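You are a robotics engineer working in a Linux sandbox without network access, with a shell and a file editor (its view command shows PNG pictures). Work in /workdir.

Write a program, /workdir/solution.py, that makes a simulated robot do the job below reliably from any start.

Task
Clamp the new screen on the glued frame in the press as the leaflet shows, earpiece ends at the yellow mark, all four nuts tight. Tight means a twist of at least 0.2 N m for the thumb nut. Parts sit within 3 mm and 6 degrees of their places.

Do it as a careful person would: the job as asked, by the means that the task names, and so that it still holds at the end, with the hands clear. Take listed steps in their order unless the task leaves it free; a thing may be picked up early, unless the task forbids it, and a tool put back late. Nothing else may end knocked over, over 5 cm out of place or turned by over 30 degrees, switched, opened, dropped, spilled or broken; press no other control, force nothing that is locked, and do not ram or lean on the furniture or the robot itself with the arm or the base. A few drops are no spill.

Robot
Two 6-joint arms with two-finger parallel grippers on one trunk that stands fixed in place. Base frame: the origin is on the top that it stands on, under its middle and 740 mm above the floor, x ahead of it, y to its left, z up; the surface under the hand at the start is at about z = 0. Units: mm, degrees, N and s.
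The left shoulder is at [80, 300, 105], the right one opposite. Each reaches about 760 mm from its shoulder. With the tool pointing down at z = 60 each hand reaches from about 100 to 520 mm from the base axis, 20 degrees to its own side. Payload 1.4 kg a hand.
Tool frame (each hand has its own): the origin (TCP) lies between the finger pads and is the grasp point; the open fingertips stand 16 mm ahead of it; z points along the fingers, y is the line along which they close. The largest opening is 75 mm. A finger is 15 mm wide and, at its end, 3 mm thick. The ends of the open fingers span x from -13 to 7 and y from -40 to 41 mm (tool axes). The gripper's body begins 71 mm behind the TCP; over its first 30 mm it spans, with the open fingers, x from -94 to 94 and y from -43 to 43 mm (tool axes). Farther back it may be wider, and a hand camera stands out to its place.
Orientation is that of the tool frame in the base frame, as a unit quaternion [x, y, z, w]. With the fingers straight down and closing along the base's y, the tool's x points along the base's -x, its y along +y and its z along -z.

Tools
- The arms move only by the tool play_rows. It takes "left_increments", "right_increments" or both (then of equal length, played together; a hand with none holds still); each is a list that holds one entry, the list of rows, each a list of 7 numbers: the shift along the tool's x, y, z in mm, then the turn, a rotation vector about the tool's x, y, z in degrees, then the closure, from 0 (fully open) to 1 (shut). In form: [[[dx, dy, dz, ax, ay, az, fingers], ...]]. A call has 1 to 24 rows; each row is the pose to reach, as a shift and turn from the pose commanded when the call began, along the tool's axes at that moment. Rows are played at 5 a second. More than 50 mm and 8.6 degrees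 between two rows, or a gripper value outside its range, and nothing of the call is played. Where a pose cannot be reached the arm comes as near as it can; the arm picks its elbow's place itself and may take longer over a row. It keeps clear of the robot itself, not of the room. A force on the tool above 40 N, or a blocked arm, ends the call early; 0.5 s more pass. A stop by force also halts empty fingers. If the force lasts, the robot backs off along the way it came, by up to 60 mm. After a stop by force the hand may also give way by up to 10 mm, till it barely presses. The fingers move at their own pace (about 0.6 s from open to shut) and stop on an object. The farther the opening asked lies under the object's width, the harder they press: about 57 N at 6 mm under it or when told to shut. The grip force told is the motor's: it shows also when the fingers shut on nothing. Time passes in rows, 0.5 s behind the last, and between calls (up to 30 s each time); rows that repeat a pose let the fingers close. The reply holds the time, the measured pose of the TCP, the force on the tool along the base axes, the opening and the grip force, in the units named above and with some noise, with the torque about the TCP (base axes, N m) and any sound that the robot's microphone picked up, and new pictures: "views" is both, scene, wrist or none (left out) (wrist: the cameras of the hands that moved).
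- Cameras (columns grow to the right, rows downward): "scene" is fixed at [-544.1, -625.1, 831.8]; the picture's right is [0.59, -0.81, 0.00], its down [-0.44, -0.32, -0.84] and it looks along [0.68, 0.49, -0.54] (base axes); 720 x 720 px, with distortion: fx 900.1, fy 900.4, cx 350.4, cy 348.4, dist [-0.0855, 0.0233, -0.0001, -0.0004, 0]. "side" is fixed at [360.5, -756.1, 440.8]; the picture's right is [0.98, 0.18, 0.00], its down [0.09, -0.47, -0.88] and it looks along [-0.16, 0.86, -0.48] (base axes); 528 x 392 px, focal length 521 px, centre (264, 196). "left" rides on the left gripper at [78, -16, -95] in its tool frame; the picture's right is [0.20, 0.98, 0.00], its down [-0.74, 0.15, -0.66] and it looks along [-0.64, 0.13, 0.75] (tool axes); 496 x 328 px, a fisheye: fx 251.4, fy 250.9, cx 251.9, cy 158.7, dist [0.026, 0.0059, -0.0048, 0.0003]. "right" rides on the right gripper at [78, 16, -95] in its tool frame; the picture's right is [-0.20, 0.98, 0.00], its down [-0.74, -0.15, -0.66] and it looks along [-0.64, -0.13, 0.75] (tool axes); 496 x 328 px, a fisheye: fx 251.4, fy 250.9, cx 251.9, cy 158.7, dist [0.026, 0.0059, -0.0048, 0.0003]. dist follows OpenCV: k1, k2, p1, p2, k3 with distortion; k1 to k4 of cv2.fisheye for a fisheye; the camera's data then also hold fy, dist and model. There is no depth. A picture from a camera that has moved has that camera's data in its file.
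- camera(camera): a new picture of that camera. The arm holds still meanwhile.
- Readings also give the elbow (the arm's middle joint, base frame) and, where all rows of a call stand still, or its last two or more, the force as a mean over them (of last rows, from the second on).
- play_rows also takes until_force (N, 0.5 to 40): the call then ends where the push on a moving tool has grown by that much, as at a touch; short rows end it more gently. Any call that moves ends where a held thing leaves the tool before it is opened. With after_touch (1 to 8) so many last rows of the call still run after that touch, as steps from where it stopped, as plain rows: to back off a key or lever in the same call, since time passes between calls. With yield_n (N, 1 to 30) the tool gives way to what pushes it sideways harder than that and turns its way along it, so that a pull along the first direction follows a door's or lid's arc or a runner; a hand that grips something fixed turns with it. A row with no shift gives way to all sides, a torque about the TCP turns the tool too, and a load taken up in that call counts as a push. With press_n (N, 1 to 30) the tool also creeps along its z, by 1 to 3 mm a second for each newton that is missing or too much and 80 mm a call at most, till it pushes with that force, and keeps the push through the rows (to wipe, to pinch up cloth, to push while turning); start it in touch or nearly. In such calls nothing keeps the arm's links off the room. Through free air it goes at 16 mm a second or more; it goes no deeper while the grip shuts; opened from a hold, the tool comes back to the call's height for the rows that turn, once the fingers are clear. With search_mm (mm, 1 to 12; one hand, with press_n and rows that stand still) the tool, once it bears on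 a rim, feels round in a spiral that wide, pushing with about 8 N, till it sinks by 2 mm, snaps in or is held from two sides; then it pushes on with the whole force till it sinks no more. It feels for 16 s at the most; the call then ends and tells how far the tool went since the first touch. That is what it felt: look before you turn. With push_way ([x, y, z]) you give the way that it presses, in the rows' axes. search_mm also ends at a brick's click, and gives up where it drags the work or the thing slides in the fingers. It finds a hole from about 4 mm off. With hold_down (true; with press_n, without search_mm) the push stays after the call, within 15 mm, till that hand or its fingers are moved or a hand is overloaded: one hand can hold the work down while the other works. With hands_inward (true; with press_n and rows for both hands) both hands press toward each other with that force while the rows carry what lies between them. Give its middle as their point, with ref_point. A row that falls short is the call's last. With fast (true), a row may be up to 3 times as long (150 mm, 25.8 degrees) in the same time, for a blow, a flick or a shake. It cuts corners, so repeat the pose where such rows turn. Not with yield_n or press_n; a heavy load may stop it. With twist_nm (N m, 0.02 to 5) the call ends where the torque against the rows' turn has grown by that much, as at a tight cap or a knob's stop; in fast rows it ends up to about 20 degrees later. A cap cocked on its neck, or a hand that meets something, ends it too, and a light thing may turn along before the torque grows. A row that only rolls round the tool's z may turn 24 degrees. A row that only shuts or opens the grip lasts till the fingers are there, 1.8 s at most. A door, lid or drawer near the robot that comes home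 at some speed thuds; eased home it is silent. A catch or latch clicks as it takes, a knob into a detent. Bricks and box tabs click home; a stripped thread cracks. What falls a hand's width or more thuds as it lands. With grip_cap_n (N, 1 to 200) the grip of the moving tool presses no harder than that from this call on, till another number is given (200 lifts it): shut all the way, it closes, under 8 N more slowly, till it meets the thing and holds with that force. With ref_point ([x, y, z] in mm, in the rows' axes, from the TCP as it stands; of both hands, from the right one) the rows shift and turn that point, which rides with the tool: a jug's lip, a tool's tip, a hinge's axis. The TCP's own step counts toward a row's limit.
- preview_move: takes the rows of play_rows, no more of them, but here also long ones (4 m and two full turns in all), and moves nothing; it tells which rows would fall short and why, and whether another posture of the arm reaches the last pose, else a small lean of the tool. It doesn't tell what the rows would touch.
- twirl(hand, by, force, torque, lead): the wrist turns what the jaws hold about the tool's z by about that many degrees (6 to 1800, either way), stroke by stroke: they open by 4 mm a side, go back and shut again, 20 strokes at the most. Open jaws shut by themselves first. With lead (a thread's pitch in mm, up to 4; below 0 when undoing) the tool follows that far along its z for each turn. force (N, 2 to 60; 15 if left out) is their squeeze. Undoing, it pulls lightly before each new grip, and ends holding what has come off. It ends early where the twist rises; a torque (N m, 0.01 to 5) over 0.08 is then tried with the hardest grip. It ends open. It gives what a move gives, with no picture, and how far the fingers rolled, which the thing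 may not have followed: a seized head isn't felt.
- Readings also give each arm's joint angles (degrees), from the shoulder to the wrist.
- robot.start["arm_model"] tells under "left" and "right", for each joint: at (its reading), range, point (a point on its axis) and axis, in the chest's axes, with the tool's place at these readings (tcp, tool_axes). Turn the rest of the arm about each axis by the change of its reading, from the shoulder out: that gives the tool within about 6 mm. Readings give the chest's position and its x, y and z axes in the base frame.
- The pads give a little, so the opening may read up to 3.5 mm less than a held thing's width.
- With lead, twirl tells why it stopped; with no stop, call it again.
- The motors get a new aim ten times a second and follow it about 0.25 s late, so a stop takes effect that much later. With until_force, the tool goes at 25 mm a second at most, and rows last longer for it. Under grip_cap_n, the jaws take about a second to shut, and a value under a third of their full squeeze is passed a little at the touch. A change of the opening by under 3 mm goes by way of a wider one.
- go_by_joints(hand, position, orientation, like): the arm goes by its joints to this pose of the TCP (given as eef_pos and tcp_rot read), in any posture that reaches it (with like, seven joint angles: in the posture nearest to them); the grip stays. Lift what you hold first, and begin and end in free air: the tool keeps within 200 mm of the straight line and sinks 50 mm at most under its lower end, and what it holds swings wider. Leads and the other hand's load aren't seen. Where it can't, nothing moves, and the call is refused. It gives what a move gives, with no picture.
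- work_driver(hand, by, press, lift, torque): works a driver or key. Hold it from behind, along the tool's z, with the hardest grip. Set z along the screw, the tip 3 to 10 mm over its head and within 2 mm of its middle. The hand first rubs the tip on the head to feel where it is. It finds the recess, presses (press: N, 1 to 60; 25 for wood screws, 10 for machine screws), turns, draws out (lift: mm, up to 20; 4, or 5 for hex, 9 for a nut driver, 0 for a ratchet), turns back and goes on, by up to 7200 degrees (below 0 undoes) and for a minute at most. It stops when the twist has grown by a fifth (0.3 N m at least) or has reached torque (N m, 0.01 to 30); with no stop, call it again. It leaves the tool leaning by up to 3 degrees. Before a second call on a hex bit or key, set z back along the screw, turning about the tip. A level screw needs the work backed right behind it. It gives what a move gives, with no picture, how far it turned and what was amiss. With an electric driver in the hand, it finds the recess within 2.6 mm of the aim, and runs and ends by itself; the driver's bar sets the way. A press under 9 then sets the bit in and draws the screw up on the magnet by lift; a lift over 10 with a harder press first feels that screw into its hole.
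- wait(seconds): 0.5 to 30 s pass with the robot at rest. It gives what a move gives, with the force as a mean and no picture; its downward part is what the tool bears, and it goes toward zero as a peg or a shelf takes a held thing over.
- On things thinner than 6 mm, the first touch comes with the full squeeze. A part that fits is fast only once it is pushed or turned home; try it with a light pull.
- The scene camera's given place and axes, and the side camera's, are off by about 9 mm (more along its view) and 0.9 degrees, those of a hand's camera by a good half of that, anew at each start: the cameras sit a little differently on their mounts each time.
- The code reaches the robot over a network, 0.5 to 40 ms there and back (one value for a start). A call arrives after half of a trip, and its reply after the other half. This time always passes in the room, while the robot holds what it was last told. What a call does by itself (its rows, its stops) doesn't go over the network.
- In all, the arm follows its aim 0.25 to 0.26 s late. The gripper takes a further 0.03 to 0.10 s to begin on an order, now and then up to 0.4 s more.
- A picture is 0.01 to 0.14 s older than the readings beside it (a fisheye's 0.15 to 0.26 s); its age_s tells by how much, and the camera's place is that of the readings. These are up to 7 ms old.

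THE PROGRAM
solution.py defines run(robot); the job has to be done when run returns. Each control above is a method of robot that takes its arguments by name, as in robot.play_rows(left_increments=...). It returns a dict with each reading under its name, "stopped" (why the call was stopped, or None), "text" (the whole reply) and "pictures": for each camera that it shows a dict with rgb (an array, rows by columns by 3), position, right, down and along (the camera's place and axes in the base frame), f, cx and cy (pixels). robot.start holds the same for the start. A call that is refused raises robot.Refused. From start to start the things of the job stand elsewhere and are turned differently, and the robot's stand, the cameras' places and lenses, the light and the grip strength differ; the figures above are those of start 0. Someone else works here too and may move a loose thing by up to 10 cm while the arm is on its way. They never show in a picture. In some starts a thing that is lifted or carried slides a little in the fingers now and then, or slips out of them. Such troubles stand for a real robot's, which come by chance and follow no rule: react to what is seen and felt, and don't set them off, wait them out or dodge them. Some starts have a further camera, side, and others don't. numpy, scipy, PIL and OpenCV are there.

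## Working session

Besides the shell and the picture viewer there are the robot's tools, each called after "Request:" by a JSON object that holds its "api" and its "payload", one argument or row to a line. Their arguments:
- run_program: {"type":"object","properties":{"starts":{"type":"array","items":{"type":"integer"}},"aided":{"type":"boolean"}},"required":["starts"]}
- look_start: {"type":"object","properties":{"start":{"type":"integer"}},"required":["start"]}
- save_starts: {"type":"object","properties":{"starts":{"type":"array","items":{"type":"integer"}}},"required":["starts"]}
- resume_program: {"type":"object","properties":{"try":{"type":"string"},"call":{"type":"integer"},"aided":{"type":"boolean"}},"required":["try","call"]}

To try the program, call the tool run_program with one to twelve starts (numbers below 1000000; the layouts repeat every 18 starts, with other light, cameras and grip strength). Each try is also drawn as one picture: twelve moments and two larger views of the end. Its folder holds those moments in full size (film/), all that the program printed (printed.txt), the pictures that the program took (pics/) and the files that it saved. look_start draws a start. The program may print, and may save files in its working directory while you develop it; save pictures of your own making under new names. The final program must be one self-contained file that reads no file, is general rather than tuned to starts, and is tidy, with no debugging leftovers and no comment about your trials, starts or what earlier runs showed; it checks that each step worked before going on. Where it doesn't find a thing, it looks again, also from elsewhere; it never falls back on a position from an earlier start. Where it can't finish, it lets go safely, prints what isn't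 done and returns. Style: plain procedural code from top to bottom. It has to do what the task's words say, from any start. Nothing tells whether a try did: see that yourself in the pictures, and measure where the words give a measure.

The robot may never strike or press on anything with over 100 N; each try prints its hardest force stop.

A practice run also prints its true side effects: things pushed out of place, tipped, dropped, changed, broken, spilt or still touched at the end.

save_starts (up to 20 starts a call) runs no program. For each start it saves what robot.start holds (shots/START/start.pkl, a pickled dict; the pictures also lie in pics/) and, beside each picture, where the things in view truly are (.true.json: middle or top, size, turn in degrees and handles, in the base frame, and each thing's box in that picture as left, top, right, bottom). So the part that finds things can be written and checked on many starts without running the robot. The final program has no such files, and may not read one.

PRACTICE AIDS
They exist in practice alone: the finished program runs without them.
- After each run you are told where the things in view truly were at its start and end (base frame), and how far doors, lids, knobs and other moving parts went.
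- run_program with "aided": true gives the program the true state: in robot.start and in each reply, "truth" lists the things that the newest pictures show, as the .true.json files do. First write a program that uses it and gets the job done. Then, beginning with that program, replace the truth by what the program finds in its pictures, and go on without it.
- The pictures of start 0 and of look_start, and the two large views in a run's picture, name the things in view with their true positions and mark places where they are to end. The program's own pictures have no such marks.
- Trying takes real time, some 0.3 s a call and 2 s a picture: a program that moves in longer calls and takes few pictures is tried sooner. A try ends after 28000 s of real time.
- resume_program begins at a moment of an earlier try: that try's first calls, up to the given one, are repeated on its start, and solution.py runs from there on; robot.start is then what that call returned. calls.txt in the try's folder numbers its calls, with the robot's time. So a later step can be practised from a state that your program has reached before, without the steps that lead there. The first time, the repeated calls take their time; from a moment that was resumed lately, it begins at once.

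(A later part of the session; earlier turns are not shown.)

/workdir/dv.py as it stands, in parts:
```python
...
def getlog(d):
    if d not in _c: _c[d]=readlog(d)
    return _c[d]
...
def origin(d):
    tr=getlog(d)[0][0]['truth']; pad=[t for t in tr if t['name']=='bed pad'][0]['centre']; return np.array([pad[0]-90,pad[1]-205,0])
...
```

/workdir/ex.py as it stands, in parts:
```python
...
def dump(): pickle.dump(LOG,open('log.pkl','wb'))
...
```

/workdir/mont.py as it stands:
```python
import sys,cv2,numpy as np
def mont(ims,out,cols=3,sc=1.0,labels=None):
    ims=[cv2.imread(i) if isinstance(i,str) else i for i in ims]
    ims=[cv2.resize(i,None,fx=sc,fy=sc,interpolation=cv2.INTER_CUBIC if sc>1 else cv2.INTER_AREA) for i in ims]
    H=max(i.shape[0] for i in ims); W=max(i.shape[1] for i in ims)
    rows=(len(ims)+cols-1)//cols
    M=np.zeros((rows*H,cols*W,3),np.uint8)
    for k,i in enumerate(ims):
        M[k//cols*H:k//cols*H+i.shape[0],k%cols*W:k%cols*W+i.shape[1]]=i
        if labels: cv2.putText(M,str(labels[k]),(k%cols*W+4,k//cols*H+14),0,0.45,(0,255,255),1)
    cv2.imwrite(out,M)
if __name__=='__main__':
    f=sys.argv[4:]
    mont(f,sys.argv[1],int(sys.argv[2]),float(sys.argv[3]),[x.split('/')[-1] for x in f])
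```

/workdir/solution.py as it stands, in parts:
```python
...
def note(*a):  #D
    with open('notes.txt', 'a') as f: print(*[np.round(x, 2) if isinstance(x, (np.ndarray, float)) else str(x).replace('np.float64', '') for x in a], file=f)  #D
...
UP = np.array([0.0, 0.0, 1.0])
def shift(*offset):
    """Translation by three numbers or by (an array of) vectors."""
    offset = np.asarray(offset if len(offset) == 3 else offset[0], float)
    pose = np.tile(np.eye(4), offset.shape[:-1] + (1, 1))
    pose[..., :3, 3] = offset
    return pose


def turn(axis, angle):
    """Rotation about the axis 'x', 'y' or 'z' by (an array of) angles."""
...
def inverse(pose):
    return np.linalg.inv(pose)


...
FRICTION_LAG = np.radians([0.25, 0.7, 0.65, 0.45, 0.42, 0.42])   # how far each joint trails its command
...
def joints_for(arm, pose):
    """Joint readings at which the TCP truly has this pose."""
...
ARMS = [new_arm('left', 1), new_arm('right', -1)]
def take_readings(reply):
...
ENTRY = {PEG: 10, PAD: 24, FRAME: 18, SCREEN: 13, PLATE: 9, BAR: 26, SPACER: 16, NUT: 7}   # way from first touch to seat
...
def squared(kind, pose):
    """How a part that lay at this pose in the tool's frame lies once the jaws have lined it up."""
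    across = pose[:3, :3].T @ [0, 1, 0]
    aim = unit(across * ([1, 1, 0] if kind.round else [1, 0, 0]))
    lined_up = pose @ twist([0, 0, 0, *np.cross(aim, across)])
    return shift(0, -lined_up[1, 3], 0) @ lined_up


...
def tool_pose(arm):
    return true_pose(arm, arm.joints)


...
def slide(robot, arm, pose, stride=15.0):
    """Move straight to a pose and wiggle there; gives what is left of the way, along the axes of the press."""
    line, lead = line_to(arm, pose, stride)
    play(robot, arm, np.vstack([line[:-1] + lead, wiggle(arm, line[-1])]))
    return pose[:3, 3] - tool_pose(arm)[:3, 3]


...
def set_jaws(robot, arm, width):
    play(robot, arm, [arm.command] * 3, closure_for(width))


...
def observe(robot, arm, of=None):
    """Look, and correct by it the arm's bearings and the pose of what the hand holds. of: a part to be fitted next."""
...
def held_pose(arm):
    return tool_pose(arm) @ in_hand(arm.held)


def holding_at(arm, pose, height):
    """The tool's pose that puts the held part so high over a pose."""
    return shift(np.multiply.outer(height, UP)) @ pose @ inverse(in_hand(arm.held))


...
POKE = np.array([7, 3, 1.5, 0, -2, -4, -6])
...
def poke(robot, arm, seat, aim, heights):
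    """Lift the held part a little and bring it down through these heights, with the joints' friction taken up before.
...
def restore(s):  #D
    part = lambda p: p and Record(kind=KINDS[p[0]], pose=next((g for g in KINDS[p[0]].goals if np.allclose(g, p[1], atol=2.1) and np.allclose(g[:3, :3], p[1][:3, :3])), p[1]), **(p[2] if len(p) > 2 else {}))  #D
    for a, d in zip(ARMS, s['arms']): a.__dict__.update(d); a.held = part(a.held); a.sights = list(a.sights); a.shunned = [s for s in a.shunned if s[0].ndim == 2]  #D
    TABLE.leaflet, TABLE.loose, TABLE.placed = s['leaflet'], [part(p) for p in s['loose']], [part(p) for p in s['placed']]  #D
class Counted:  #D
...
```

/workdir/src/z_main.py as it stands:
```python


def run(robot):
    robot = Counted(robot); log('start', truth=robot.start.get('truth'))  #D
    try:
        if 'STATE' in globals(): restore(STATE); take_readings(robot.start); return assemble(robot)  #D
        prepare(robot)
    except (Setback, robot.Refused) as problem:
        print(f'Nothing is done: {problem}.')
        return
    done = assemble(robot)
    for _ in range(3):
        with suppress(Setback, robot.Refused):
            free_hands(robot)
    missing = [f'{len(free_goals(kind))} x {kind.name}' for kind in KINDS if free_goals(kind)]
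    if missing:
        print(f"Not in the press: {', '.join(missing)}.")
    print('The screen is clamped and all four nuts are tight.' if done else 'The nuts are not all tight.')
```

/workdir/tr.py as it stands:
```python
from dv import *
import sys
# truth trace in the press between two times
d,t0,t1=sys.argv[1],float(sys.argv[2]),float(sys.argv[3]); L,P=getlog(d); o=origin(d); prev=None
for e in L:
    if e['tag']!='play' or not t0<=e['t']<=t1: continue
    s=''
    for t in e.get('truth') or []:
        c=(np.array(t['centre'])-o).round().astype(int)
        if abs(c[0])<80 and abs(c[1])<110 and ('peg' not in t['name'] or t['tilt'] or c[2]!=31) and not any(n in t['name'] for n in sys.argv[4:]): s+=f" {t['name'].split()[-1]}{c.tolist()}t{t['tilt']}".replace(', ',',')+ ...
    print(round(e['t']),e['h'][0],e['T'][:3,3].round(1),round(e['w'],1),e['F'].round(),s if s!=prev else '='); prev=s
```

```bash
cd /workdir; python tr.py 023_start2 440 552 | cut -c1-260; grep -n "PAD\b\|FRAME\b\|SCREEN\b\|ENTRY\|HOLES\|PLATE\b" src/a_geometry.py src/d_parts.py src/e_planning.py | head -40
```

```text
441 l [ 90.2 198.1  32.8] 74.9 [ 0. -1. -1.] 
442 l [ 90.  198.2  32.7] 56.6 [ 1. -1.  1.] =
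444 l [ 89.2 198.1  73. ] 56.6 [-2. -1. -2.] =
445 l [ 89.9 197.6  73.6] 56.6 [-0. -0. -1.] =
450 l [ 11.2  71.3 132.4] 56.6 [ 2. -0. -0.]  pad[18,68,116]t8y150
454 l [ 0.1 10.8 81.7] 56.6 [ 2. -2.  0.]  pad[1,2,67]t1y91
455 l [-0.1 10.9 81.2] 56.6 [ 1. -0. -1.]  pad[0,2,67]t1y91
457 l [-0.6  9.9 75.2] 56.6 [ 0.  0. -0.]  pad[-1,-1,60]t1y90
459 l [-0.7  9.3 76. ] 56.6 [ 0. -1.  0.]  pad[-1,-1,61]t0y90
462 l [-0.7  8.8 77.8] 56.6 [-0. -0. -0.]  pad[-1,-1,63]t0y90
462 l [-0.7  8.8 77.9] 56.6 [-0. -0. -1.] =
465 l [-1.1  8.6 72.8] 56.6 [-1. -0.  0.]  pad[-1,-2,58]t1y90
467 l [-0.2  7.9 67.7] 56.6 [ 0. -0. -0.]  pad[0,-2,53]t1y90
470 l [-0.1 10.5 68.1] 56.6 [ 0. -0.  0.]  pad[1,1,53]t1y90
472 l [ 0.5  8.6 60. ] 56.6 [ 1. -1.  0.]  pad[1,-1,45]t1y90 peg[0,-69,31]t1
474 l [-0.   8.1 58.9] 64.8 [-0.  0. -0.]  pad[-1,0,27]t0y90 peg[0,73,36]t19 peg[-39,36,30]t90
476 l [  1.    8.7 102.6] 64.8 [-1.  0. -1.] =
476 l [  0.9   8.5 102.8] 64.8 [ 0. -0. -0.] =
480 l [ -0.3 206.9  76.9] 74.8 [2. 0. 0.] =
481 l [ -0.2 207.   76.9] 74.8 [ 1. -0.  1.] =
484 l [ -0.7 209.3  52.7] 74.8 [-0. -0. -0.] =
486 l [ -0.2 209.5  33. ] 74.8 [ 1. -0. -1.] =
487 l [  0.2 209.2  33. ] 56.9 [1. 0. 1.] =
489 l [ -0.4 209.9  76.3] 56.9 [ 0. -0. -1.] =
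490 l [ -0.3 209.9  76.4] 56.9 [-0.  0. -1.] =
493 l [-0.4  3.6 97.9] 56.9 [0. 1. 0.]  pad[-1,0,27]t0y90 frame[0,1,84]t1y-90 peg[0,73,36]t19 peg[-39,36,30]t90
494 l [-0.5  3.6 96.9] 56.9 [-0.  0. -0.]  pad[-1,0,27]t0y90 frame[0,1,83]t1y-90 peg[0,73,36]t19 peg[-39,36,30]t90
496 l [ 0.1  4.7 76.8] 56.9 [-1.  0. -2.]  pad[-1,0,27]t0y90 frame[-1,0,62]t0y-90 peg[0,73,36]t19 peg[-39,36,30]t90
498 l [-0.7  2.8 76.4] 56.9 [-1.  0. -1.]  pad[-1,0,27]t0y90 frame[-1,-1,62]t0y-90 peg[0,73,36]t19 peg[-39,36,30]t90
500 l [-0.2  2.3 75.7] 56.9 [-0. -0. -0.]  pad[-1,0,27]t0y90 frame[0,-2,61]t0y-90 peg[0,73,36]t19 peg[-39,36,30]t90
501 l [-0.2  2.3 75.7] 56.9 [-1.  0. -0.] =
504 l [-1.   1.  70.1] 56.9 [-0. -0.  0.]  pad[-1,0,27]t0y90 frame[-1,-2,56]t0y-90 peg[0,73,36]t19 peg[-39,36,30]t90
506 l [-2.   2.4 65.5] 56.9 [ 1.  1. -0.]  pad[-1,0,27]t0y90 frame[-2,-1,51]t0y-90 peg[0,73,36]t19 peg[-39,36,30]t90
509 l [ 1.   2.2 66.7] 56.9 [0. 1. 0.]  pad[-1,0,27]t0y90 frame[0,-2,53]t0y-90 peg[0,73,36]t19 peg[-39,36,30]t90
511 l [ 0.4  1.9 60. ] 56.9 [ 0. -0.  1.]  pad[-1,0,27]t0y90 frame[1,-1,46]t0y-90 peg[0,73,36]t19 peg[-39,36,30]t90
513 l [ 0.4  2.2 59.1] 65.2 [-1. -1.  0.]  pad[-1,0,27]t0y90 frame[0,2,34]t0y-90 peg[0,73,36]t19 peg[-39,36,30]t90
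514 l [  1.1   2.2 102.1] 65.2 [-0. -0. -0.] =
515 l [  1.1   2.2 102.3] 65.2 [0. 0. 0.] =
519 l [-89.8 205.4  75.5] 74.9 [ 2. -0.  1.] =
520 l [-90.6 205.5  74. ] 74.9 [ 2. -0.  0.] =
523 l [-89.5 206.6  49.9] 74.9 [ 0.  0. -1.] =
525 l [-90.1 207.5  30.3] 74.9 [-0. -0. -1.] =
527 l [-89.4 207.3  30.1] 56.9 [1. 1. 0.] =
528 l [-88.6 207.2  74.6] 56.9 [ 0.  0. -1.] =
529 l [-88.5 207.2  74.7] 56.9 [ 1.  0. -2.] =
532 l [-0.2  2.2 99.8] 56.9 [0. 0. 0.]  pad[-1,0,27]t0y90 frame[0,2,34]t0y-90 screen[0,-1,87]t1y-90 peg[0,73,36]t19 peg[-39,36,30]t90
533 l [-0.3  2.1 99.5] 56.9 [ 0. -0.  0.]  pad[-1,0,27]t0y90 frame[0,2,34]t0y-90 screen[0,-1,86]t1y-90 peg[0,73,36]t19 peg[-39,36,30]t90
536 l [-0.6  3.8 74.3] 56.9 [ 2.  0. -0.]  pad[-1,0,27]t0y90 frame[0,2,34]t0y-90 screen[-1,0,60]t0y-90 peg[0,73,36]t19 peg[-39,36,30]t90
538 l [ 0.1  3.6 76.1] 56.9 [ 0. -2. -1.]  pad[-1,0,27]t0y90 frame[0,2,34]t0y-90 screen[0,0,63]t0y-90 peg[0,73,36]t19 peg[-39,36,30]t90
538 l [ 0.1  3.6 76.2] 56.9 [ 0. -0.  0.] =
541 l [-0.8  2.3 66. ] 56.9 [ 0.  0. -0.]  pad[-1,0,27]t0y90 frame[0,2,34]t0y-90 screen[-1,0,52]t0y-90 peg[0,73,36]t19 peg[-39,36,30]t90
544 l [-0.7  3.  65.6] 56.9 [-0. -0.  0.] =
546 l [ 0.5  2.6 65.3] 56.9 [0. 1. 0.]  pad[-1,0,27]t0y90 frame[0,2,34]t0y-90 screen[0,0,52]t0y-90 peg[0,73,36]t19 peg[-39,36,30]t90
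549 l [ 0.2  3.3 57.1] 56.9 [0. 0. 0.]  pad[-1,0,27]t0y90 frame[0,2,34]t0y-90 screen[0,0,44]t0y-90 peg[0,73,36]t19 peg[-39,36,30]t90
550 l [ 0.1  3.3 57. ] 64.7 [-1. -1.  0.]  pad[-1,0,27]t0y90 frame[0,2,34]t0y-90 screen[1,6,38]t1y-90 peg[0,74,36]t20 peg[-39,36,30]t90
552 l [ 0.4  3.7 99.3] 64.7 [ 0. -1. -1.] =
src/d_parts.py:34:PAD = long_kind('bed pad', grassy, 58, 124, 6, 8)
src/d_parts.py:35:FRAME = long_kind('glued frame', white, 58, 124, 7, 8, [(orange, patch(5, 5, 1, (0, -48)), 0.6)])
src/d_parts.py:36:SCREEN = long_kind('new screen', white, 58, 124, 4, 8, [
src/d_parts.py:39:PLATE = long_kind('pressure plate', orange, 58, 124, 12, 8)
src/d_parts.py:43:KINDS = [PEG, PAD, FRAME, SCREEN, PLATE, BAR, SPACER, NUT]   # in the order of the leaflet
src/d_parts.py:45:PEG.goals = [shift(x, y, PRESS_TOP + PEG.half) for x, y in HOLES]
src/d_parts.py:46:PAD.goals, FRAME.goals, SCREEN.goals, PLATE.goals = ([shift(0, 0, height)] for height in (27, 33.5, 37, 45))
src/e_planning.py:91:TIP_HEIGHT = {PEG: 4.0, PAD: 1.0, FRAME: 0.5, SCREEN: -1.0, NUT: -1.0}   # of the fingertips over a part's underside, if not 2 mm
src/e_planning.py:92:ENTRY = {PEG: 10, PAD: 24, FRAME: 18, SCREEN: 13, PLATE: 9, BAR: 26, SPACER: 16, NUT: 7}   # way from first touch to seat
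src/e_planning.py:93:HELD_BIAS = {PEG: 0.8, PLATE: 1.2, SPACER: 0.5, NUT: 0.8}   # a held part is so much nearer to the camera than it looks
src/e_planning.py:164:    return pose_costs(arm, shift(1.5 * UP) @ seats @ grasp, kind.width + 7, maps, ENTRY[kind] + 16)
```

```bash
cd /workdir; grep -n "^== call\|^glued\|^bed\|SETBACK\|^stop peg\|^new scr" runs/023_start23/notes.txt | sed -n 12,40p; awk '/^glued frame/{f=1} f{print} /SETBACK/{if(f) exit}' runs/023_start23/notes.txt | grep -v "bearings\|travel" | cut -c1-160
```

```text
120:stop peg left [  82.01 -213.88   30.  ] 1.0 True 3.73
144:== call 211 t 406.9 04:43:53 cpu 45
145:bed pad left [ 90.2  205.71  18.  ] 1.0 True 1.97
166:== call 234 t 453.7 04:44:44 cpu 47
167:glued frame left [ -0.06 205.94  18.5 ] 1.0 True 1.54
191:SETBACK a stop peg has come out of its hole
192:== call 258 t 495.0 04:45:28 cpu 49
215:== call 307 t 583.3 04:46:57 cpu 56
224:== call 317 t 655.4 04:48:50 cpu 104
234:== call 329 t 729.5 04:51:07 cpu 152
249:== call 351 t 825.7 04:53:18 cpu 200
250:stop peg left [ 82.46 -41.11  15.96] 0.01 False 27.08
255:SETBACK the stop peg is not where it was
256:== call 359 t 862.5 04:54:15 cpu 220
279:== call 408 t 951.1 04:55:23 cpu 227
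283:SETBACK no stop peg is within reach
284:== call 412 t 982.5 04:56:38 cpu 264
307:== call 461 t 1089.7 04:58:11 cpu 271
308:stop peg left [-94.29 601.73   6.12] -0.0 False 17.87
312:SETBACK the stop peg is not where it was
313:== call 465 t 1112.6 04:58:47 cpu 283
336:== call 513 t 1197.8 05:00:09 cpu 290
337:stop peg left [126.26 546.88  22.  ] 1.0 True 8.34
341:== call 517 t 1210.0 05:00:32 cpu 303
342:stop peg left [140.69 557.1    6.37] -0.01 False 18.32
346:SETBACK the stop peg is not where it was
347:== call 520 t 1236.9 05:01:15 cpu 316
370:== call 568 t 1323.1 05:02:40 cpu 322
371:stop peg left [123.68 550.18  22.  ] 1.0 True 8.34
glued frame left [ -0.06 205.94  18.5 ] 1.0 True 1.54
  close fit [-0.28 -1.22  0.  ] ((0.85), (1.03), (1.0))
  settle [-0.29 -0.21 -1.28] [-0.02  0.11 -0.03  0.02 -0.02 -0.06]
  settle [ 0.28 -0.31 -0.24] [-0.04  0.16 -0.07  0.03 -0.   -0.12]
  grip 57.5 [ 0.5 -0.5  0.7] 75 tilt 14.0 True 1.0
  held 173 205 0.79 [ 0.24 -0.02 -0.97  0.03  0.07  0.17] slid 0.78 [ 0.36 -0.06 -1.26  0.07  0.09  0.16] 
  goal [ 0.   0.  33.5] 2.93
  held 155 204 0.71 [ 0.05 -0.08 -0.22  0.12 -0.02  0.2 ] slid 0.72 [ 0.05 -0.08 -0.2   0.1   0.02  0.2 ] 
  settle [ 0.8  -1.28  2.62] [-0.07  0.12 -0.37  0.11  0.02 -0.13]
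  settle [ 0.31 -0.58  1.92] [-0.07  0.02 -0.39  0.09  0.05 -0.12]
  settle [0.12 0.02 1.52] [-0.08 -0.1  -0.36  0.07  0.03 -0.07]
  held 156 204 0.72 [ 0.05 -0.07 -0.04  0.11  0.04  0.18] slid 0.73 [ 0.08 -0.08 -0.11  0.12  0.04  0.17] 
  rehearsed [-0.6  -0.1  -1.61] [0.48 0.08 1.29]
  rehearsed [ 0.58  0.99 -0.38] [ 0.01 -0.71  1.59]
  rehearsed [0.31 0.33 0.49] [-0.23 -0.97  1.2 ]
  nestled [-1.16 -0.35  1.36] [-0.23 -0.97  1.2 ] [ 0.6 -0.7  0. ]
  sits [-0.9   0.91  0.6 ] [-0.04 -0.28  0.6 ] 0.9 126 1.03
SETBACK a stop peg has come out of its hole
```

```bash
cd /workdir; cat src/c_motion.py src/y_debug.py; cat build.py; sed -n 1,60p src/d_parts.py
```

```text
# ---------------------------------------------------------------- moving

ARMS = [new_arm('left', 1), new_arm('right', -1)]


def take_readings(reply):
    for arm in ARMS:
        pose = shift(reply[arm.name + '_eef_pos'])
        pose[:3, :3] = Rotation.from_quat(reply[arm.name + '_tcp_rot']).as_matrix()
        arm.joints = backward(arm, pose)
        arm.opening = reply[arm.name + '_gripper_width']
        arm.force = np.array(reply[arm.name + '_ft_force'], float)
        arm.torque = np.array(reply[arm.name + '_ft_torque'], float)
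    arm.time = reply['t']  #D
    return reply


def restart_rows(robot, arm, joints):
    """Go to these joint angles by an absolute move, so that the pose from which rows count is known."""
    joints = np.clip(joints, JOINT_LOW + 0.02, JOINT_HIGH - 0.02)
    pose = forward(arm, joints)
    take_readings(robot.go_by_joints(hand=arm.name, position=pose[:3, 3].tolist(),
                                     orientation=Rotation.from_matrix(pose[:3, :3]).as_quat().tolist()))
    arm.command = joints


def rows_for(arm, postures):
    steps = step_between(forward(arm, arm.command), forward(arm, postures))
    return np.column_stack([steps[:, :3], np.degrees(steps[:, 3:]), np.full(len(steps), arm.closure)])


def within_reach(robot, arm, postures):
    """Whether the robot finds that the arm can go through these postures."""
    rows = rows_for(arm, postures)
    for earlier, turning in zip(rows[:, 3:6], rows[1:, 3:6]):   # a preview wants a turn to count on beyond 180 degrees
        if np.linalg.norm(turning - earlier) > 180:
            turning -= 360 * unit(turning)
    text = robot.preview_move(**{arm.name + '_increments': [rows.tolist()]})['text']
    if 'fall short' in text: note('  preview', text[11:150].replace('would fall short', '').replace('(1 is at the shoulder)', ''))  #D
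    return 'fall short' not in text


def play(robot, arm, postures, closure=None, may_stop=False, **options):
    """Command these postures, as a rule one a row, and give the reply. Raises Setback where the robot stops early."""
    postures = np.clip(postures, JOINT_LOW + 0.005, JOINT_HIGH - 0.005)
    postures = np.vstack([between(arm, start, end, 49) for start, end in zip([arm.command, *postures], postures)])
    if closure is not None:
        arm.closure = closure
    for first in range(0, len(postures), 24):
        rows = rows_for(arm, postures[first:first + 24])
        reply = take_readings(robot.play_rows(**{arm.name + '_increments': [rows.tolist()]}, **options))
        arm.command = postures[first:first + 24][-1]
        log('play', h=arm.name, cmd=arm.command, q=arm.joints, F=arm.force, M=arm.torque, w=arm.opening, t=reply['t'], text=reply['text'], truth=reply.get('truth'), T=true_pose(arm, arm.joints))  #D
        if reply['stopped'] or 'out of reach' in reply['text']:
            note('  stop:', reply['stopped'], [l[:170] for l in reply['text'].splitlines() if 'reach' in l or 'sound' in l or 'hear' in l])  #D
            arm.command = arm.joints
            with suppress(robot.Refused):
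                restart_rows(robot, arm, arm.joints + arm.droop)
            if may_stop and reply['stopped']:
                break
            shun(arm, true_pose(arm, postures[-1]), 2)
            raise Setback(f"the {arm.name} arm did not get through: {reply['stopped'] or 'out of reach'}")
    return reply


def shun(arm, pose, price):
    """Make the planning avoid this pose of an arm's tool, and those like it."""
    arm.shunned.append((pose, price))


def between(arm, start, end, stride):
    """Postures that lead from one posture to another in rows of at most stride mm, with an easy start and end."""
    for count in range(1, 200):
        share = np.arange(count + 1) / count
        postures = start + (end - start) * (share - 0.6 * np.sin(2 * np.pi * share) / (2 * np.pi))[:, None]
        poses = forward(arm, postures)
        steps = step_between(poses[:-1], poses[1:])
        if np.linalg.norm(steps[:, :3], axis=1).max() < stride and np.linalg.norm(steps[:, 3:], axis=1).max() < 0.142:
            return postures[1:]


def glide(robot, arm, *stations, stride=40.0, closure=None):
    """Move through these postures by the joints."""
    legs = [between(arm, start, end, stride) for start, end in zip((arm.command,) + stations, stations)]
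    play(robot, arm, np.vstack(legs), closure)


def look(robot, arm):
    """A picture from the arm's camera, taken at rest."""
    picture = play(robot, arm, [arm.command], views='wrist')['pictures'][arm.name]
    log('pic', h=arm.name, q=arm.joints, w=arm.opening, pic={k: v for k, v in picture.items() if k != 'rgb'}, cam=true_pose(arm, arm.joints) @ arm.mount, mount=arm.mount, balance=arm.balance, held=arm.held and (arm.held.kind.name, arm.held.pose), state=snapshot(), sig=picture['rgb'][100, 100:140].copy())  #D
    return make_view(arm, picture)


def mirrored(arm, degrees):
    """A posture of the left arm, or its mirror image for the right one."""
    return np.radians(degrees) * [arm.side, 1, 1, 1, arm.side, arm.side]
def snapshot():  #D
    part = lambda p: p and (KINDS.index(p.kind), p.pose, {k: v for k, v in p.__dict__.items() if k in ('turns', 'origin')})  #D
    return dict(arms=[dict(a.__dict__, held=part(a.held), sights=list(a.sights), shunned=list(a.shunned)) for a in ARMS], leaflet=TABLE.leaflet, loose=[part(p) for p in TABLE.loose], placed=[part(p) for p in TABLE.placed])  #D
def restore(s):  #D
    part = lambda p: p and Record(kind=KINDS[p[0]], pose=next((g for g in KINDS[p[0]].goals if np.allclose(g, p[1], atol=2.1) and np.allclose(g[:3, :3], p[1][:3, :3])), p[1]), **(p[2] if len(p) > 2 else {}))  #D
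    for a, d in zip(ARMS, s['arms']): a.__dict__.update(d); a.held = part(a.held); a.sights = list(a.sights); a.shunned = [s for s in a.shunned if s[0].ndim == 2]  #D
    TABLE.leaflet, TABLE.loose, TABLE.placed = s['leaflet'], [part(p) for p in s['loose']], [part(p) for p in s['placed']]  #D
class Counted:  #D
    def __init__(self, robot): self.robot, self.start, self.Refused, self.calls, self.t = robot, robot.start, robot.Refused, 0, 0  #D
    def __getattr__(self, name):  #D
        def call(**k):  #D
            r = getattr(self.robot, name)(**k); self.calls += 1; self.t = r.get('t', self.t); return r  #D
        return call  #D
def checkpoint(robot):  #D
    pickle.dump(snapshot(), open(f'state_{robot.calls}.pkl', 'wb')); note('== call', robot.calls, 't', robot.t, time.strftime('%T'), 'cpu', round(time.process_time()))  #D
    if robot.t > globals().get('LIMIT', 1e9) or len(TABLE.placed) >= globals().get('MOST', 99): raise SystemExit  #D
import sys,glob,re,base64
# build.py                      -> lib.py
# build.py final                -> solution.py without #D lines
# build.py dev|m_x.py [state.pkl] [NAME=value ...] -> solution.py with debug lines
args=sys.argv[1:]; main=args[0] if args else None
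lib=''.join(open(f).read() for f in sorted(glob.glob('src/[a-y]_*.py')))
open('lib.py','w').write(lib)
if main=='final':
    s=lib+open('src/z_main.py').read()
    open('solution.py','w').write(''.join(l for l in s.splitlines(True) if not l.rstrip().endswith('#D')))
elif main:
    st=''.join(f"\nSTATE=pickle.loads(__import__('base64').b64decode({base64.b64encode(open(f,'rb').read())!r}))\n" if f.endswith('.pkl') else f'\n{f}\n' for f in args[1:])
    body=open('src/z_main.py' if main=='dev' else main).read()
    if main=='dev': body+='''
_run = run
def run(robot):
    import traceback
    try: _run(robot)
    except SystemExit: note('limit')
    except Exception: note(traceback.format_exc()); print(traceback.format_exc()[-300:])
'''
    open('solution.py','w').write(lib+st+body)


# ---------------------------------------------------------------- the parts
# A part's frame lies in the middle of its coloured body, z up, y along its length toward the earpiece end.
# body: its convex hull; solid: that with its stem; foot: the height of its frame over what it stands on; bores: its
# holes, as radius and centre; cue, edge: its colour and the cue for its outline; marks: what it looks like from
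# above, as colour, points and weight.

def patch(half_x, half_y, height, centre=(0, 0)):
    grid = np.meshgrid(np.arange(-half_x, half_x + 0.1, 2), np.arange(-half_y, half_y + 0.1, 2), height)
    return np.stack(grid, -1).reshape(-1, 3) + [*centre, 0]


def round_kind(name, cue, body, bore, stem=(0, 0), edge=None):
    radius, _, half = body.max(0)
    marks = [(cue, np.vstack([ring(share * radius, half) for share in (0.6, 0.8)]), 1),
             (cue, np.vstack([ring(radius + gap, 0) for gap in (6, 9)]), -1)]
    return Record(name=name, cue=cue, edge=edge or cue, body=body, solid=np.vstack([body, ring(stem[0], -half - stem[1])]),
                  marks=marks, half=half, foot=half + stem[1], width=2 * radius, length=2 * radius, round=True,
                  symmetric=True, bores=[(bore, (0, 0))] if bore else [])


def long_kind(name, cue, width, length, height, rounding, marks=(), bores=()):
    def rim(gap):
        return sample_line(oblong(width / 2 + gap, length / 2 + gap, height / 2, rounding=rounding), 2)[0]

    body = slab(width / 2, length / 2, -height / 2, height / 2, rounding=rounding)
    own = [(cue, rim(-1.2), 0.6), *marks] if marks else [(cue, patch(width / 2 - 2, length / 2 - 2, height / 2), 1)]
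    return Record(name=name, cue=cue, edge=cue, body=body, solid=body, marks=own + [(cue, np.vstack([rim(8), rim(12)]), -1)],
                  half=height / 2, foot=height / 2, width=width, length=length, round=False, symmetric=not marks, bores=bores)


PEG = round_kind('stop peg', crimson, lathe((6, -12), (6, 5), (3, 12)), None, stem=(2.8, 10), edge=ruddy)
PAD = long_kind('bed pad', grassy, 58, 124, 6, 8)
FRAME = long_kind('glued frame', white, 58, 124, 7, 8, [(orange, patch(5, 5, 1, (0, -48)), 0.6)])
SCREEN = long_kind('new screen', white, 58, 124, 4, 8, [
    (white, np.vstack([patch(22, 0, 2, (0, y)) for y in (49.5, 59)]), 0.5), (white, patch(20, 0, 2, (0, -49.5)), -0.4),
    (orange, patch(4, 52, 2), -4)])
PLATE = long_kind('pressure plate', orange, 58, 124, 12, 8)
BAR = long_kind('clamp bar', azure, 18, 128, 10, 1, bores=[(3.8, (0, 52)), (3.8, (0, -52))])
SPACER = round_kind('spacer', white, lathe((8, -4.5), (8, 4.5)), 3.4, edge=paler)
NUT = round_kind('thumb nut', brassy, lathe((13, -4), (13, 4)), 3.2, stem=(7, 6))
KINDS = [PEG, PAD, FRAME, SCREEN, PLATE, BAR, SPACER, NUT]   # in the order of the leaflet

PEG.goals = [shift(x, y, PRESS_TOP + PEG.half) for x, y in HOLES]
PAD.goals, FRAME.goals, SCREEN.goals, PLATE.goals = ([shift(0, 0, height)] for height in (27, 33.5, 37, 45))
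BAR.goals = [shift(0, y, 56) @ turn('z', np.pi / 2) for y in (38, -38)]
SPACER.goals = [shift(x, y, 65.5) for x, y in STUDS]
NUT.goals = [shift(x, y, 80) for x, y in STUDS]

# What is known of the table: the leaflet's pose, and as records of kind and pose the loose parts, those in the press
# and those that a closer look did not bear out.
TABLE = Record(leaflet=shift(152, 0, 0) @ turn('y', np.radians(30)), loose=[], placed=[], mistaken=[])
LEAFLET = np.array([[0, 210, 320], [0, 210, 0], [0, -210, 0], [0, -210, 320.0]])


def solid(part):
    return apply(part.pose, part.kind.solid)
```

```bash
cd /workdir; python tr.py 023_start23 478 496 | cut -c1-260; cat m_exp.py | head -60; grep -n "" runs/023_start2/calls.txt | sed -n 238,248p | cut -c1-150;  grep -n "" runs/023_start23/calls.txt | sed -n 250,259p | cut -c1-150
```

```text
478 l [-0.3  3.7 76.6] 57.5 [-0. -0. -1.]  pad[0,-1,27]t0y90 frame[0,0,63]t0y-90
480 l [-0.1  3.1 77. ] 57.5 [ 0.  1. -0.] =
481 l [ 0.   3.1 77.1] 57.5 [-0. -0. -0.] =
484 l [-0.5  2.9 66.9] 57.5 [ 0. -0. -1.]  pad[0,-1,27]t0y90 frame[0,0,54]t0y-90
486 l [ 0.7  4.  66.1] 57.5 [-1. -0. -0.]  pad[0,-1,27]t0y90 frame[0,-1,53]t0y-90
489 l [ 0.4  3.4 67. ] 57.5 [ 1.  1. -0.]  pad[0,-1,27]t0y90 frame[0,-2,54]t0y-90
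491 l [-1.1  2.6 60.9] 57.5 [ 1. -1.  0.]  pad[0,-1,27]t0y90 frame[-2,-2,47]t0y-90 peg[-36,-52,31]t2 peg[0,-69,31]t2 peg[-36,52,31]t1
493 l [-0.9  3.  60.7] 65.4 [-1. -0.  0.]  pad[0,0,27]t0y90 frame[-1,0,34]t0y-89 peg[-15,-69,30]t90 peg[-36,52,31]t1
494 l [ -1.8   2.9 104.5] 65.4 [-0.  1. -1.] =
495 l [ -1.8   2.9 104.6] 65.4 [-0. -0.  0.] =


def run(robot):
    take_readings(robot.start); arm = ARMS[0]
    rng = np.random.default_rng(int(robot.start['pictures']['scene']['rgb'].astype(int).sum()))
    restart_rows(robot, ARMS[1], mirrored(ARMS[1], PARKED))
    restart_rows(robot, arm, mirrored(arm, (-20, 5, 90, 65, 0, 0)))
    for opening in (32, 75):
        set_jaws(robot, arm, opening); n = 0
        while n < (800 if opening == 32 else 200):
            which = rng.choice(3, p=[.4, .25, .35]) if opening == 32 else 0
            c = np.array([(60, 300), (-45, 0), (60, -300)][which], float)
            az = np.radians(rng.uniform(*[(-110, 110), (-80, 80), (-20, 110)][which])); d = np.array([np.cos(az), np.sin(az), 0])
            z, R = rng.uniform(10, 90), pointing(rng.uniform(-180, 180), rng.uniform(-34, 50))
            if which == 1: d, c = np.array([1., 0, 0]), np.array([-45, rng.uniform(-260, 120)])
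            poses = shift(np.append(c, z) + np.outer(np.arange(250, 20, -10), d)) @ R
            ok = joint_room(backward(arm, poses)) > 1
            ok &= np.abs(forward(arm, backward(arm, poses)) - poses).max((1, 2)) < 0.1
            if ok.sum() < 6: continue
            first = np.argmax(ok); last = first + np.argmin(np.append(ok[first:], False)); poses = poses[first:last]
            if len(poses) < 6 or np.linalg.norm(poses[-1, :2, 3] - c) > 130: continue
            st = step_between(forward(arm, arm.command), poses); n += 1
            try:
                r = robot.preview_move(left_increments=[np.column_stack([st[:, :3], np.degrees(st[:, 3:]), np.full(len(st), arm.closure)]).tolist()])
                log('preview', poses=poses, which=which, d=d, text=r['text'], opening=opening)
            except robot.Refused as e: note('refused', e)
238:238 459.3 s play_rows
239:239 461.5 s play_rows
240:240 462.2 s play_rows
241:241 464.9 s play_rows
242:242 467.4 s play_rows
243:243 469.9 s play_rows
244:244 472.5 s play_rows
245:245 474.2 s play_rows
246:246 475.7 s play_rows
247:247 476.4 s play_rows
248:248 477.2 s preview_move
250:250 480.2 s play_rows
251:251 480.9 s play_rows
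252:252 483.7 s play_rows
253:253 486.2 s play_rows
254:254 488.8 s play_rows
255:255 491.3 s play_rows
256:256 492.7 s play_rows
257:257 494.2 s play_rows
258:258 495.0 s play_rows
259:259 496.2 s play_rows
```

```bash
cd /workdir; cat t55.py dv.py; sed -n 1,60p src/a_geometry.py | cut -c1-170; grep -n "FRICTION_LAG =\|^HOVER" src/*
```

```text
from dv import *
def tl(G): return round(np.degrees(np.arctan2(G[0,2]*np.sign(G[1,1]) if abs(G[1,1])>.5 else -G[1,2]*np.sign(G[0,1]),-G[2,2])))
def why(p,arms=ARMS,top=4,direct=True):
    maps=obstacle_maps(p); print('part',p.kind.name,p.pose[:3,3],'axis',p.pose[:3,2],'feet',[foot_of(a)[:2,3].round() for a in ARMS])
    for arm in arms:
        res=[]; pts=gripper_points(min(75,p.kind.width+20),arm); rem=ramp(np.linalg.norm(pts-[0,0,10],axis=1),15,90)
        for poses,G,price,sq in grasps(p):
            if direct and not sq: continue
            T=poses@G; room=np.minimum(joint_room(joints_for(arm,T)),joint_room(joints_for(arm,shift(20*UP)@T))+1); c=pose_costs(arm,T,min(75,p.kind.width+20),maps,20)
            k=np.argmin(np.where(np.isfinite(c),c,1000-room)); t=T[k]
            if room[k]<-0.4: continue
            pl=apply(t,pts); gap=pl[:,2]-height_at(maps[0],pl)-3*rem; j=gap.argmin()
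            s=best_seat(arm,p.kind,inverse(squared(p.kind,inverse(G))),maps)[0]
            res.append((min(c[k],50-min(gap[j],0))+min(s,60)+price,arm.name,'Gtilt',tl(G),'tilt',round(np.degrees(np.arccos(-t[2,2]))),'room',round(room[k],1),'gap',round(gap[j],1),pts[j].round(),'pick',round(c[k],1),'seat',round(s,1),'elbow',elbow_room(arm,joints_for(arm,t[None]),min(75,p.kind.width+20)).round()))
        res.sort(key=lambda r:r[0])
        for r in res[:top]: print('  ',*r[1:])
def st(d,c):
    restore(pickle.load(open(f'runs/{d}/state_{c}.pkl','rb')))
if __name__=='__main__':
    for d,c in (('015_start9',58),('015_start9',225),('015_start17',183)):
        st(d,c); p=min([p for p in TABLE.loose if p.kind is PEG],key=lambda p:abs(p.pose[2,2])); why(p)
from lib import *
import lib,glob,re,os
from mont import mont
from PIL import Image
KN={k.name:k for k in KINDS}
def readlog(d):
    L=[]
    with open(f'runs/{d}/log.pkl','rb') as f:
        while True:
            try: L.append(pickle.load(f))
            except Exception: break
    files=[f for f in sorted(glob.glob(f'runs/{d}/pics/*.png'),key=lambda f:int(os.path.basename(f).split('_')[0])) if re.search('_(left|right).png',f) and not os.path.basename(f).startswith('000_')]
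    P=[]
    for i,e in enumerate(L):
        if e['tag']=='pic': e['truth']=L[i-1].get('truth'); e['t']=L[i-1].get('t'); e['i']=i; P.append(e)
    if len(files)>len(P): files=files[-len(P):] if P and not np.array_equal(np.array(Image.open(files[0]))[100,100:140,:3],P[0]['sig']) else files
    for e,f in zip(P,files): e['file']=f; e['call']=int(os.path.basename(f).split('_')[0])
    return L,P
def view_of(e,state=None):
    restore(state or e['state']); arm=[a for a in ARMS if a.name==e['h']][0]; arm.joints=e['q']; arm.opening=e['w']
    return arm,make_view(arm,dict(e['pic'],rgb=np.array(Image.open(e['file']))[...,:3]))
def crop(v,c,half=(60,60),sc=4,draw=(),gain=1.0):
    M=np.array([[sc,0,-sc*(c[0]-half[0])],[0,sc,-sc*(c[1]-half[1])]],float)
    im=cv2.warpAffine(np.clip(255*(np.clip(v.rgb*gain,0,255)/255)**0.8,0,255).astype(np.uint8)[...,::-1].copy(),M,(2*half[0]*sc,2*half[1]*sc),flags=cv2.INTER_CUBIC)
    for pts,col in draw:
        for p in pixels(v,apply(inverse(v.camera),pts)):
            q=M@[*p,1]
            if np.abs(q).max()<5000: cv2.circle(im,(int(round(q[0])),int(round(q[1]))),1,col,-1)
    return im
def tcp_px(v,p=(0,0,16)): return pixels(v,apply(inverse(v.arm.mount),[p]))[0]
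def overlay(arm,v):
    d=[(np.vstack([ring(3,24,h,12) for h in HOLES]+[ring(3,STUD_TOP,s,12) for s in STUDS]),(0,255,0))]
    if arm.held:
        T=tool_pose(arm)@arm.held.pose; k=arm.held.kind
        d.append((sample_line(outline(apply(T,k.body),v.camera[:3,3]),2)[0],(255,255,0)))
        if k is PEG: d.append((apply(T,ring(2.5,-22,count=12)),(0,255,255)))
        for r,c in k.bores: d.append((apply(T,ring(r,k.half,c,12)),(0,255,255)))
    return d
def sheet(P,idx,half=(55,55),sc=3,cols=4,out='v/a.png',over=True,at=(0,0,16)):
    ims=[]
    for i in idx:
        arm,v=view_of(P[i]); ims.append(crop(v,tcp_px(v,at),half,sc,overlay(arm,v) if over else ()))
    mont(ims,out,cols,1,[f"{i} t{P[i]['t']:.0f}" for i in idx])
_c={}
def getlog(d):
    if d not in _c: _c[d]=readlog(d)
    return _c[d]
def pic_after(d,t,n=0):
    return [e for e in getlog(d)[1] if e['t']>t][n]
def origin(d):
    tr=getlog(d)[0][0]['truth']; pad=[t for t in tr if t['name']=='bed pad'][0]['centre']; return np.array([pad[0]-90,pad[1]-205,0])
def truth(d,e,name):
    return [((np.array(t['centre'])-origin(d)).round().astype(int).tolist(),t['tilt'],int(t['yaw'])) for t in e['truth'] or [] if name in t['name']]
class Sheet:
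    def __init__(s): s.ims=[]; s.lab=[]
    def add(s,d,t,p=None,n=0,half=(40,40),sc=4,name=None,over=False):
        e=pic_after(d,t,n); arm,v=view_of(e)
        c=tcp_px(v) if p is None else pixels(v,apply(inverse(v.camera),[p]))[0]
        s.ims.append(crop(v,c,half,sc,overlay(arm,v) if over else [(np.array([p],float),(0,255,0))] if p is not None else [])); s.lab.append(f"{d} t{e['t']:.0f}")
        if name: print(d,e['t'],truth(d,e,name))
        return arm,v
    def save(s,cols=3,out='v/a.png'): mont(s.ims,out,cols,1,s.lab)
"""Clamp a new screen on a glued frame in the screen press.

All work is done in the frame of the press: origin on the table under the middle of its base plate, y toward the
yellow mark, z up. Units are mm, radians (degrees where said), N and N m. Poses are 4 x 4 matrices.
"""
from contextlib import suppress
from itertools import product

import cv2
import numpy as np
from scipy.spatial.transform import Rotation
import pickle, time  #D
def log(tag, **k):  #D
    with open('log.pkl', 'ab') as f: pickle.dump(dict(tag=tag, **k), f)  #D
def note(*a):  #D
    with open('notes.txt', 'a') as f: print(*[np.round(x, 2) if isinstance(x, (np.ndarray, float)) else str(x).replace('np.float64', '') for x in a], file=f)  #D
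np.set_printoptions(precision=2, suppress=True, linewidth=200)  #D


class Record:
    """A bundle of named values."""

    def __init__(self, **values):
        self.__dict__.update(values)


class Setback(Exception):
    """A step did not go as it should; the message says how."""


# ---------------------------------------------------------------- poses

UP = np.array([0.0, 0.0, 1.0])


def shift(*offset):
    """Translation by three numbers or by (an array of) vectors."""
    offset = np.asarray(offset if len(offset) == 3 else offset[0], float)
    pose = np.tile(np.eye(4), offset.shape[:-1] + (1, 1))
    pose[..., :3, 3] = offset
    return pose


def turn(axis, angle):
    """Rotation about the axis 'x', 'y' or 'z' by (an array of) angles."""
    i, j = {'x': (1, 2), 'y': (2, 0), 'z': (0, 1)}[axis]
    pose = np.tile(np.eye(4), np.shape(angle) + (1, 1))
    pose[..., i, i] = pose[..., j, j] = np.cos(angle)
    pose[..., j, i] = np.sin(angle)
    pose[..., i, j] = -np.sin(angle)
    return pose


def twist(step):
    """Pose of a shift and a rotation vector, given as six numbers."""
    step = np.asarray(step, float)
    pose = shift(step[..., :3])
    pose[..., :3, :3] = Rotation.from_rotvec(step[..., 3:].copy()).as_matrix()
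    return pose

src/a_geometry.py:95:FRICTION_LAG = np.radians([0.25, 0.7, 0.65, 0.45, 0.42, 0.42])   # how far each joint trails its command
src/e_planning.py:10:HOVER = 45.0
```

```bash
cd /workdir; cat > m_drop.py <<'E'

ORIGIN = [None]
def status(robot, reply):
    s = ''; bad = 0; n = 0
    for t in reply.get('truth') or []:
        c = (np.array(t['centre']) - ORIGIN[0]).round().astype(int)
        if 'peg' in t['name']:
            n += 1
            if t['tilt'] or c[2] != 31: s += f" peg{c.tolist()}t{t['tilt']}"; bad = max(bad, t['tilt'] + 5 * abs(c[2] - 31))
        elif t['name'] == ARMS[0].kindname or t['name'] == ARMS[1].kindname: s = f"{c.tolist()}t{t['tilt']}y{t['yaw']:.0f}" + s
    return s.replace(', ', ',') + f' n{n}', bad

LAST = [None]
_play = play
def play(robot, arm, postures, closure=None, may_stop=False, **options):
    LAST[0] = _play(robot, arm, postures, closure, may_stop, **options); return LAST[0]

def trials(robot, arm, seat, strategies, count, rng, stress):
    kind = arm.held.kind; entry = ENTRY[kind]; drift = np.zeros(3)
    for a in ARMS: a.kindname = kind.name
    for n in range(count):
        strategy = strategies[n % len(strategies)]
        observe(robot, arm)
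        off = np.append(rng.uniform(-stress, stress, 2), 0); aimed = shift(off) @ seat @ turn('z', np.radians(rng.uniform(-0.5, 0.5) * stress))
        for k in range(3 if n == 0 else 1):
            miss = poke(robot, arm, aimed, drift, entry + 2 + POKE + 6) - (entry + 2) * UP
            drift -= 0.8 * np.clip(miss, -3, 3)
        out = [strategy, off[:2]]
        if strategy == 'drop':
            miss = poke(robot, arm, aimed, drift, entry - 5 + POKE + 6)
        else:
            cap = float(strategy[4:] or 200)
            play(robot, arm, [arm.command] * 3, grip_cap_n=cap)
            out.append(('grip', round(LAST[0][arm.name + '_grasp_force'], 1), round(arm.opening, 1)))
            miss = poke(robot, arm, aimed, drift, np.arange(entry + 4, -1.1, -2.5))
        out += [miss, arm.force.round(), status(robot, LAST[0])[0]]
        held = arm.held; set_jaws(robot, arm, kind.width + 7)
        s, bad = status(robot, LAST[0]); note('TRIAL', *out, '=>', s, 'BAD' * (bad > 4))
        if bad > 4: return
        slide(robot, arm, holding_at(arm, seat, 0))
        before = inverse(tool_pose(arm)) @ seat
        play(robot, arm, [arm.command] * 6, 1, grip_cap_n=4)
        arm.held.pose = squared(kind, before)
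        line = joints_for(arm, holding_at(arm, seat, np.arange(2, entry + 12, 3)))
        play(robot, arm, line + arm.droop + FRICTION_LAG * np.sign(line[-1] - line[0]))
        play(robot, arm, [arm.command] * 2, grip_cap_n=200)
        s, bad = status(robot, LAST[0])
        if bad > 1: note('   lifted', s, 'LIFTBAD' * (bad > 4))
        if bad > 4: return

def run(robot):
    import traceback
    robot = Counted(robot); restore(STATE); take_readings(robot.start); ORIGIN[0] = np.array(ORIG)
    arm = ARMS[0]
    seat = min((shift(0, 0, 27) @ turn('z', a) for a in (0, np.pi)), key=lambda s: np.abs(s - held_pose(arm))[:3, :3].sum())
    try: trials(robot, arm, seat, STRAT, COUNT, np.random.default_rng(SEED), STRESS)
    except Exception: note(traceback.format_exc())
E
python - <<'E'
from dv import *
L,P=getlog('023_start2'); e=[e for e in P if 461.9<e['t']<462.5][0]; print(e['call'],e['t'],origin('023_start2')); pickle.dump(e['state'],open('v/s2.pkl','wb'))
E
python build.py m_drop.py v/s2.pkl "ORIG=$(python -c "
from dv import *
print(origin('023_start2').tolist())")" "STRAT=['soft2']" COUNT=14 SEED=1 STRESS=1.5; tail -5 solution.py | cut -c1-100
```

```text
280 462.2 [390. 100.   0.]
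    robot = Counted(robot); restore(STATE); take_readings(robot.start); ORIGIN[0] = np.array(ORIG)
    arm = ARMS[0]
    seat = min((shift(0, 0, 27) @ turn('z', a) for a in (0, np.pi)), key=lambda s: np.abs(s - held_p
    try: trials(robot, arm, seat, STRAT, COUNT, np.random.default_rng(SEED), STRESS)
    except Exception: note(traceback.format_exc())
```

Request:
{"api": "resume_program", "payload": {
  "try": "023_start2",
  "call": 240,
  "aided": true
}}

```text
start 2: the program ran to its end; ended at 536 s after 38 calls; force stops 0; side effects: none; picture: runs/024_start2/film.png
truly, at the start (base frame, mm): bed pad middle [480.0, 305.0, 18.0], turned -90.0 degrees; glued frame middle [390.0, 305.0, 19.0], turned -90.0 degrees; new screen middle [300.0, 305.0, 17.0], turned -90.0 degrees; pressure plate middle [478.0, -115.0, 14.0], turned -90.0 degrees; stop peg middle [402.0, -275.0, 25.0], turned 153.0 degrees; stop peg middle [497.0, 144.0, 25.0], turned -36.0 degrees; stop peg middle [376.0, -171.0, 25.0], turned 6.0 degrees; stop peg middle [365.0, -346.0, 17.0], turned 24.0 degrees; stop peg middle [474.0, -278.0, 25.0], turned -171.0 degrees; stop peg middle [448.0, -241.0, 25.0], turned -113.0 degrees; clamp bar middle [178.0, 55.0, 5.0], turned -42.0 degrees; clamp bar middle [390.0, 455.0, 13.0], turned -90.0 degrees; nylon spacer middle [610.0, -146.0, 5.0], turned -148.0 degrees; nylon spacer middle [266.0, -222.0, 13.0], turned 52.0 degrees; nylon spacer middle [245.0, -46.0, 7.0], turned -91.0 degrees; nylon spacer middle [224.0, -86.0, 5.0], turned -142.0 degrees
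truly, at the end (base frame, mm): bed pad middle [390.0, 100.0, 27.0], turned 90.0 degrees; glued frame middle [390.0, 305.0, 19.0], turned -90.0 degrees; new screen middle [300.0, 305.0, 17.0], turned -90.0 degrees; pressure plate middle [478.0, -115.0, 14.0], turned -90.0 degrees; stop peg middle [426.0, 48.0, 31.0], turned 101.0 degrees; stop peg middle [390.0, 169.0, 31.0], turned -33.0 degrees; stop peg middle [354.0, 48.0, 31.0], turned 56.0 degrees; stop peg middle [390.0, 31.0, 31.0], turned -57.0 degrees; stop peg middle [426.0, 152.0, 31.0], turned -169.0 degrees; stop peg middle [354.0, 152.0, 31.0], turned -78.0 degrees; clamp bar middle [178.0, 55.0, 5.0], turned -42.0 degrees; clamp bar middle [390.0, 455.0, 13.0], turned -90.0 degrees; nylon spacer middle [610.0, -146.0, 5.0], turned -148.0 degrees; nylon spacer middle [266.0, -222.0, 13.0], turned 52.0 degrees; nylon spacer middle [245.0, -46.0, 7.0], turned -91.0 degrees; nylon spacer middle [224.0, -86.0, 5.0], turned -142.0 degrees
```

```bash
cd /workdir; grep -v "bearings\|held" runs/024_start2/notes.txt | cut -c1-220
```

```text
TRIAL soft2 [0.04 1.35] ('grip', 6.2, 57.8) [0.71 0.95 1.49] [ 0. -0. -1.] [0,0,28]t1y89 n6 => [0,0,27]t0y89 n6 
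TRIAL soft2 [ 1.35 -0.56] ('grip', 6.1, 57.6) [-1.31 -0.46  3.69] [ 1. -0.  3.] [1,-2,31]t4y91 peg[37,-52,32]t6 peg[0,-70,32]t7 n6 => [0,1,27]t0y90 n6 
TRIAL soft2 [ 0.98 -0.27] ('grip', 6.1, 57.4) [-0.62 -0.04  0.5 ] [0. 0. 1.] [1,-1,27]t0y90 n6 => [1,-1,27]t0y90 n6 
TRIAL soft2 [-1.42  0.76] ('grip', 5.6, 57.8) [0.93 0.81 0.34] [0. 0. 4.] [-1,0,27]t0y90 n6 => [-1,0,27]t0y90 n6 
Traceback (most recent call last):
  File "solution.py", line 2019, in run
    try: trials(robot, arm, seat, STRAT, COUNT, np.random.default_rng(SEED), STRESS)
         ~~~~~~^^^^^^^^^^^^^^^^^^^^^^^^^^^^^^^^^^^^^^^^^^^^^^^^^^^^^^^^^^^^^^^^^^^^^
  File "solution.py", line 2008, in trials
    play(robot, arm, line + arm.droop + FRICTION_LAG * np.sign(line[-1] - line[0]))
    ~~~~^^^^^^^^^^^^^^^^^^^^^^^^^^^^^^^^^^^^^^^^^^^^^^^^^^^^^^^^^^^^^^^^^^^^^^^^^^^
  File "solution.py", line 1979, in play
    LAST[0] = _play(robot, arm, postures, closure, may_stop, **options); return LAST[0]
              ~~~~~^^^^^^^^^^^^^^^^^^^^^^^^^^^^^^^^^^^^^^^^^^^^^^^^^^^^
  File "solution.py", line 634, in play
    raise Setback(f"the {arm.name} arm did not get through: {reply['stopped'] or 'out of reach'}")
```

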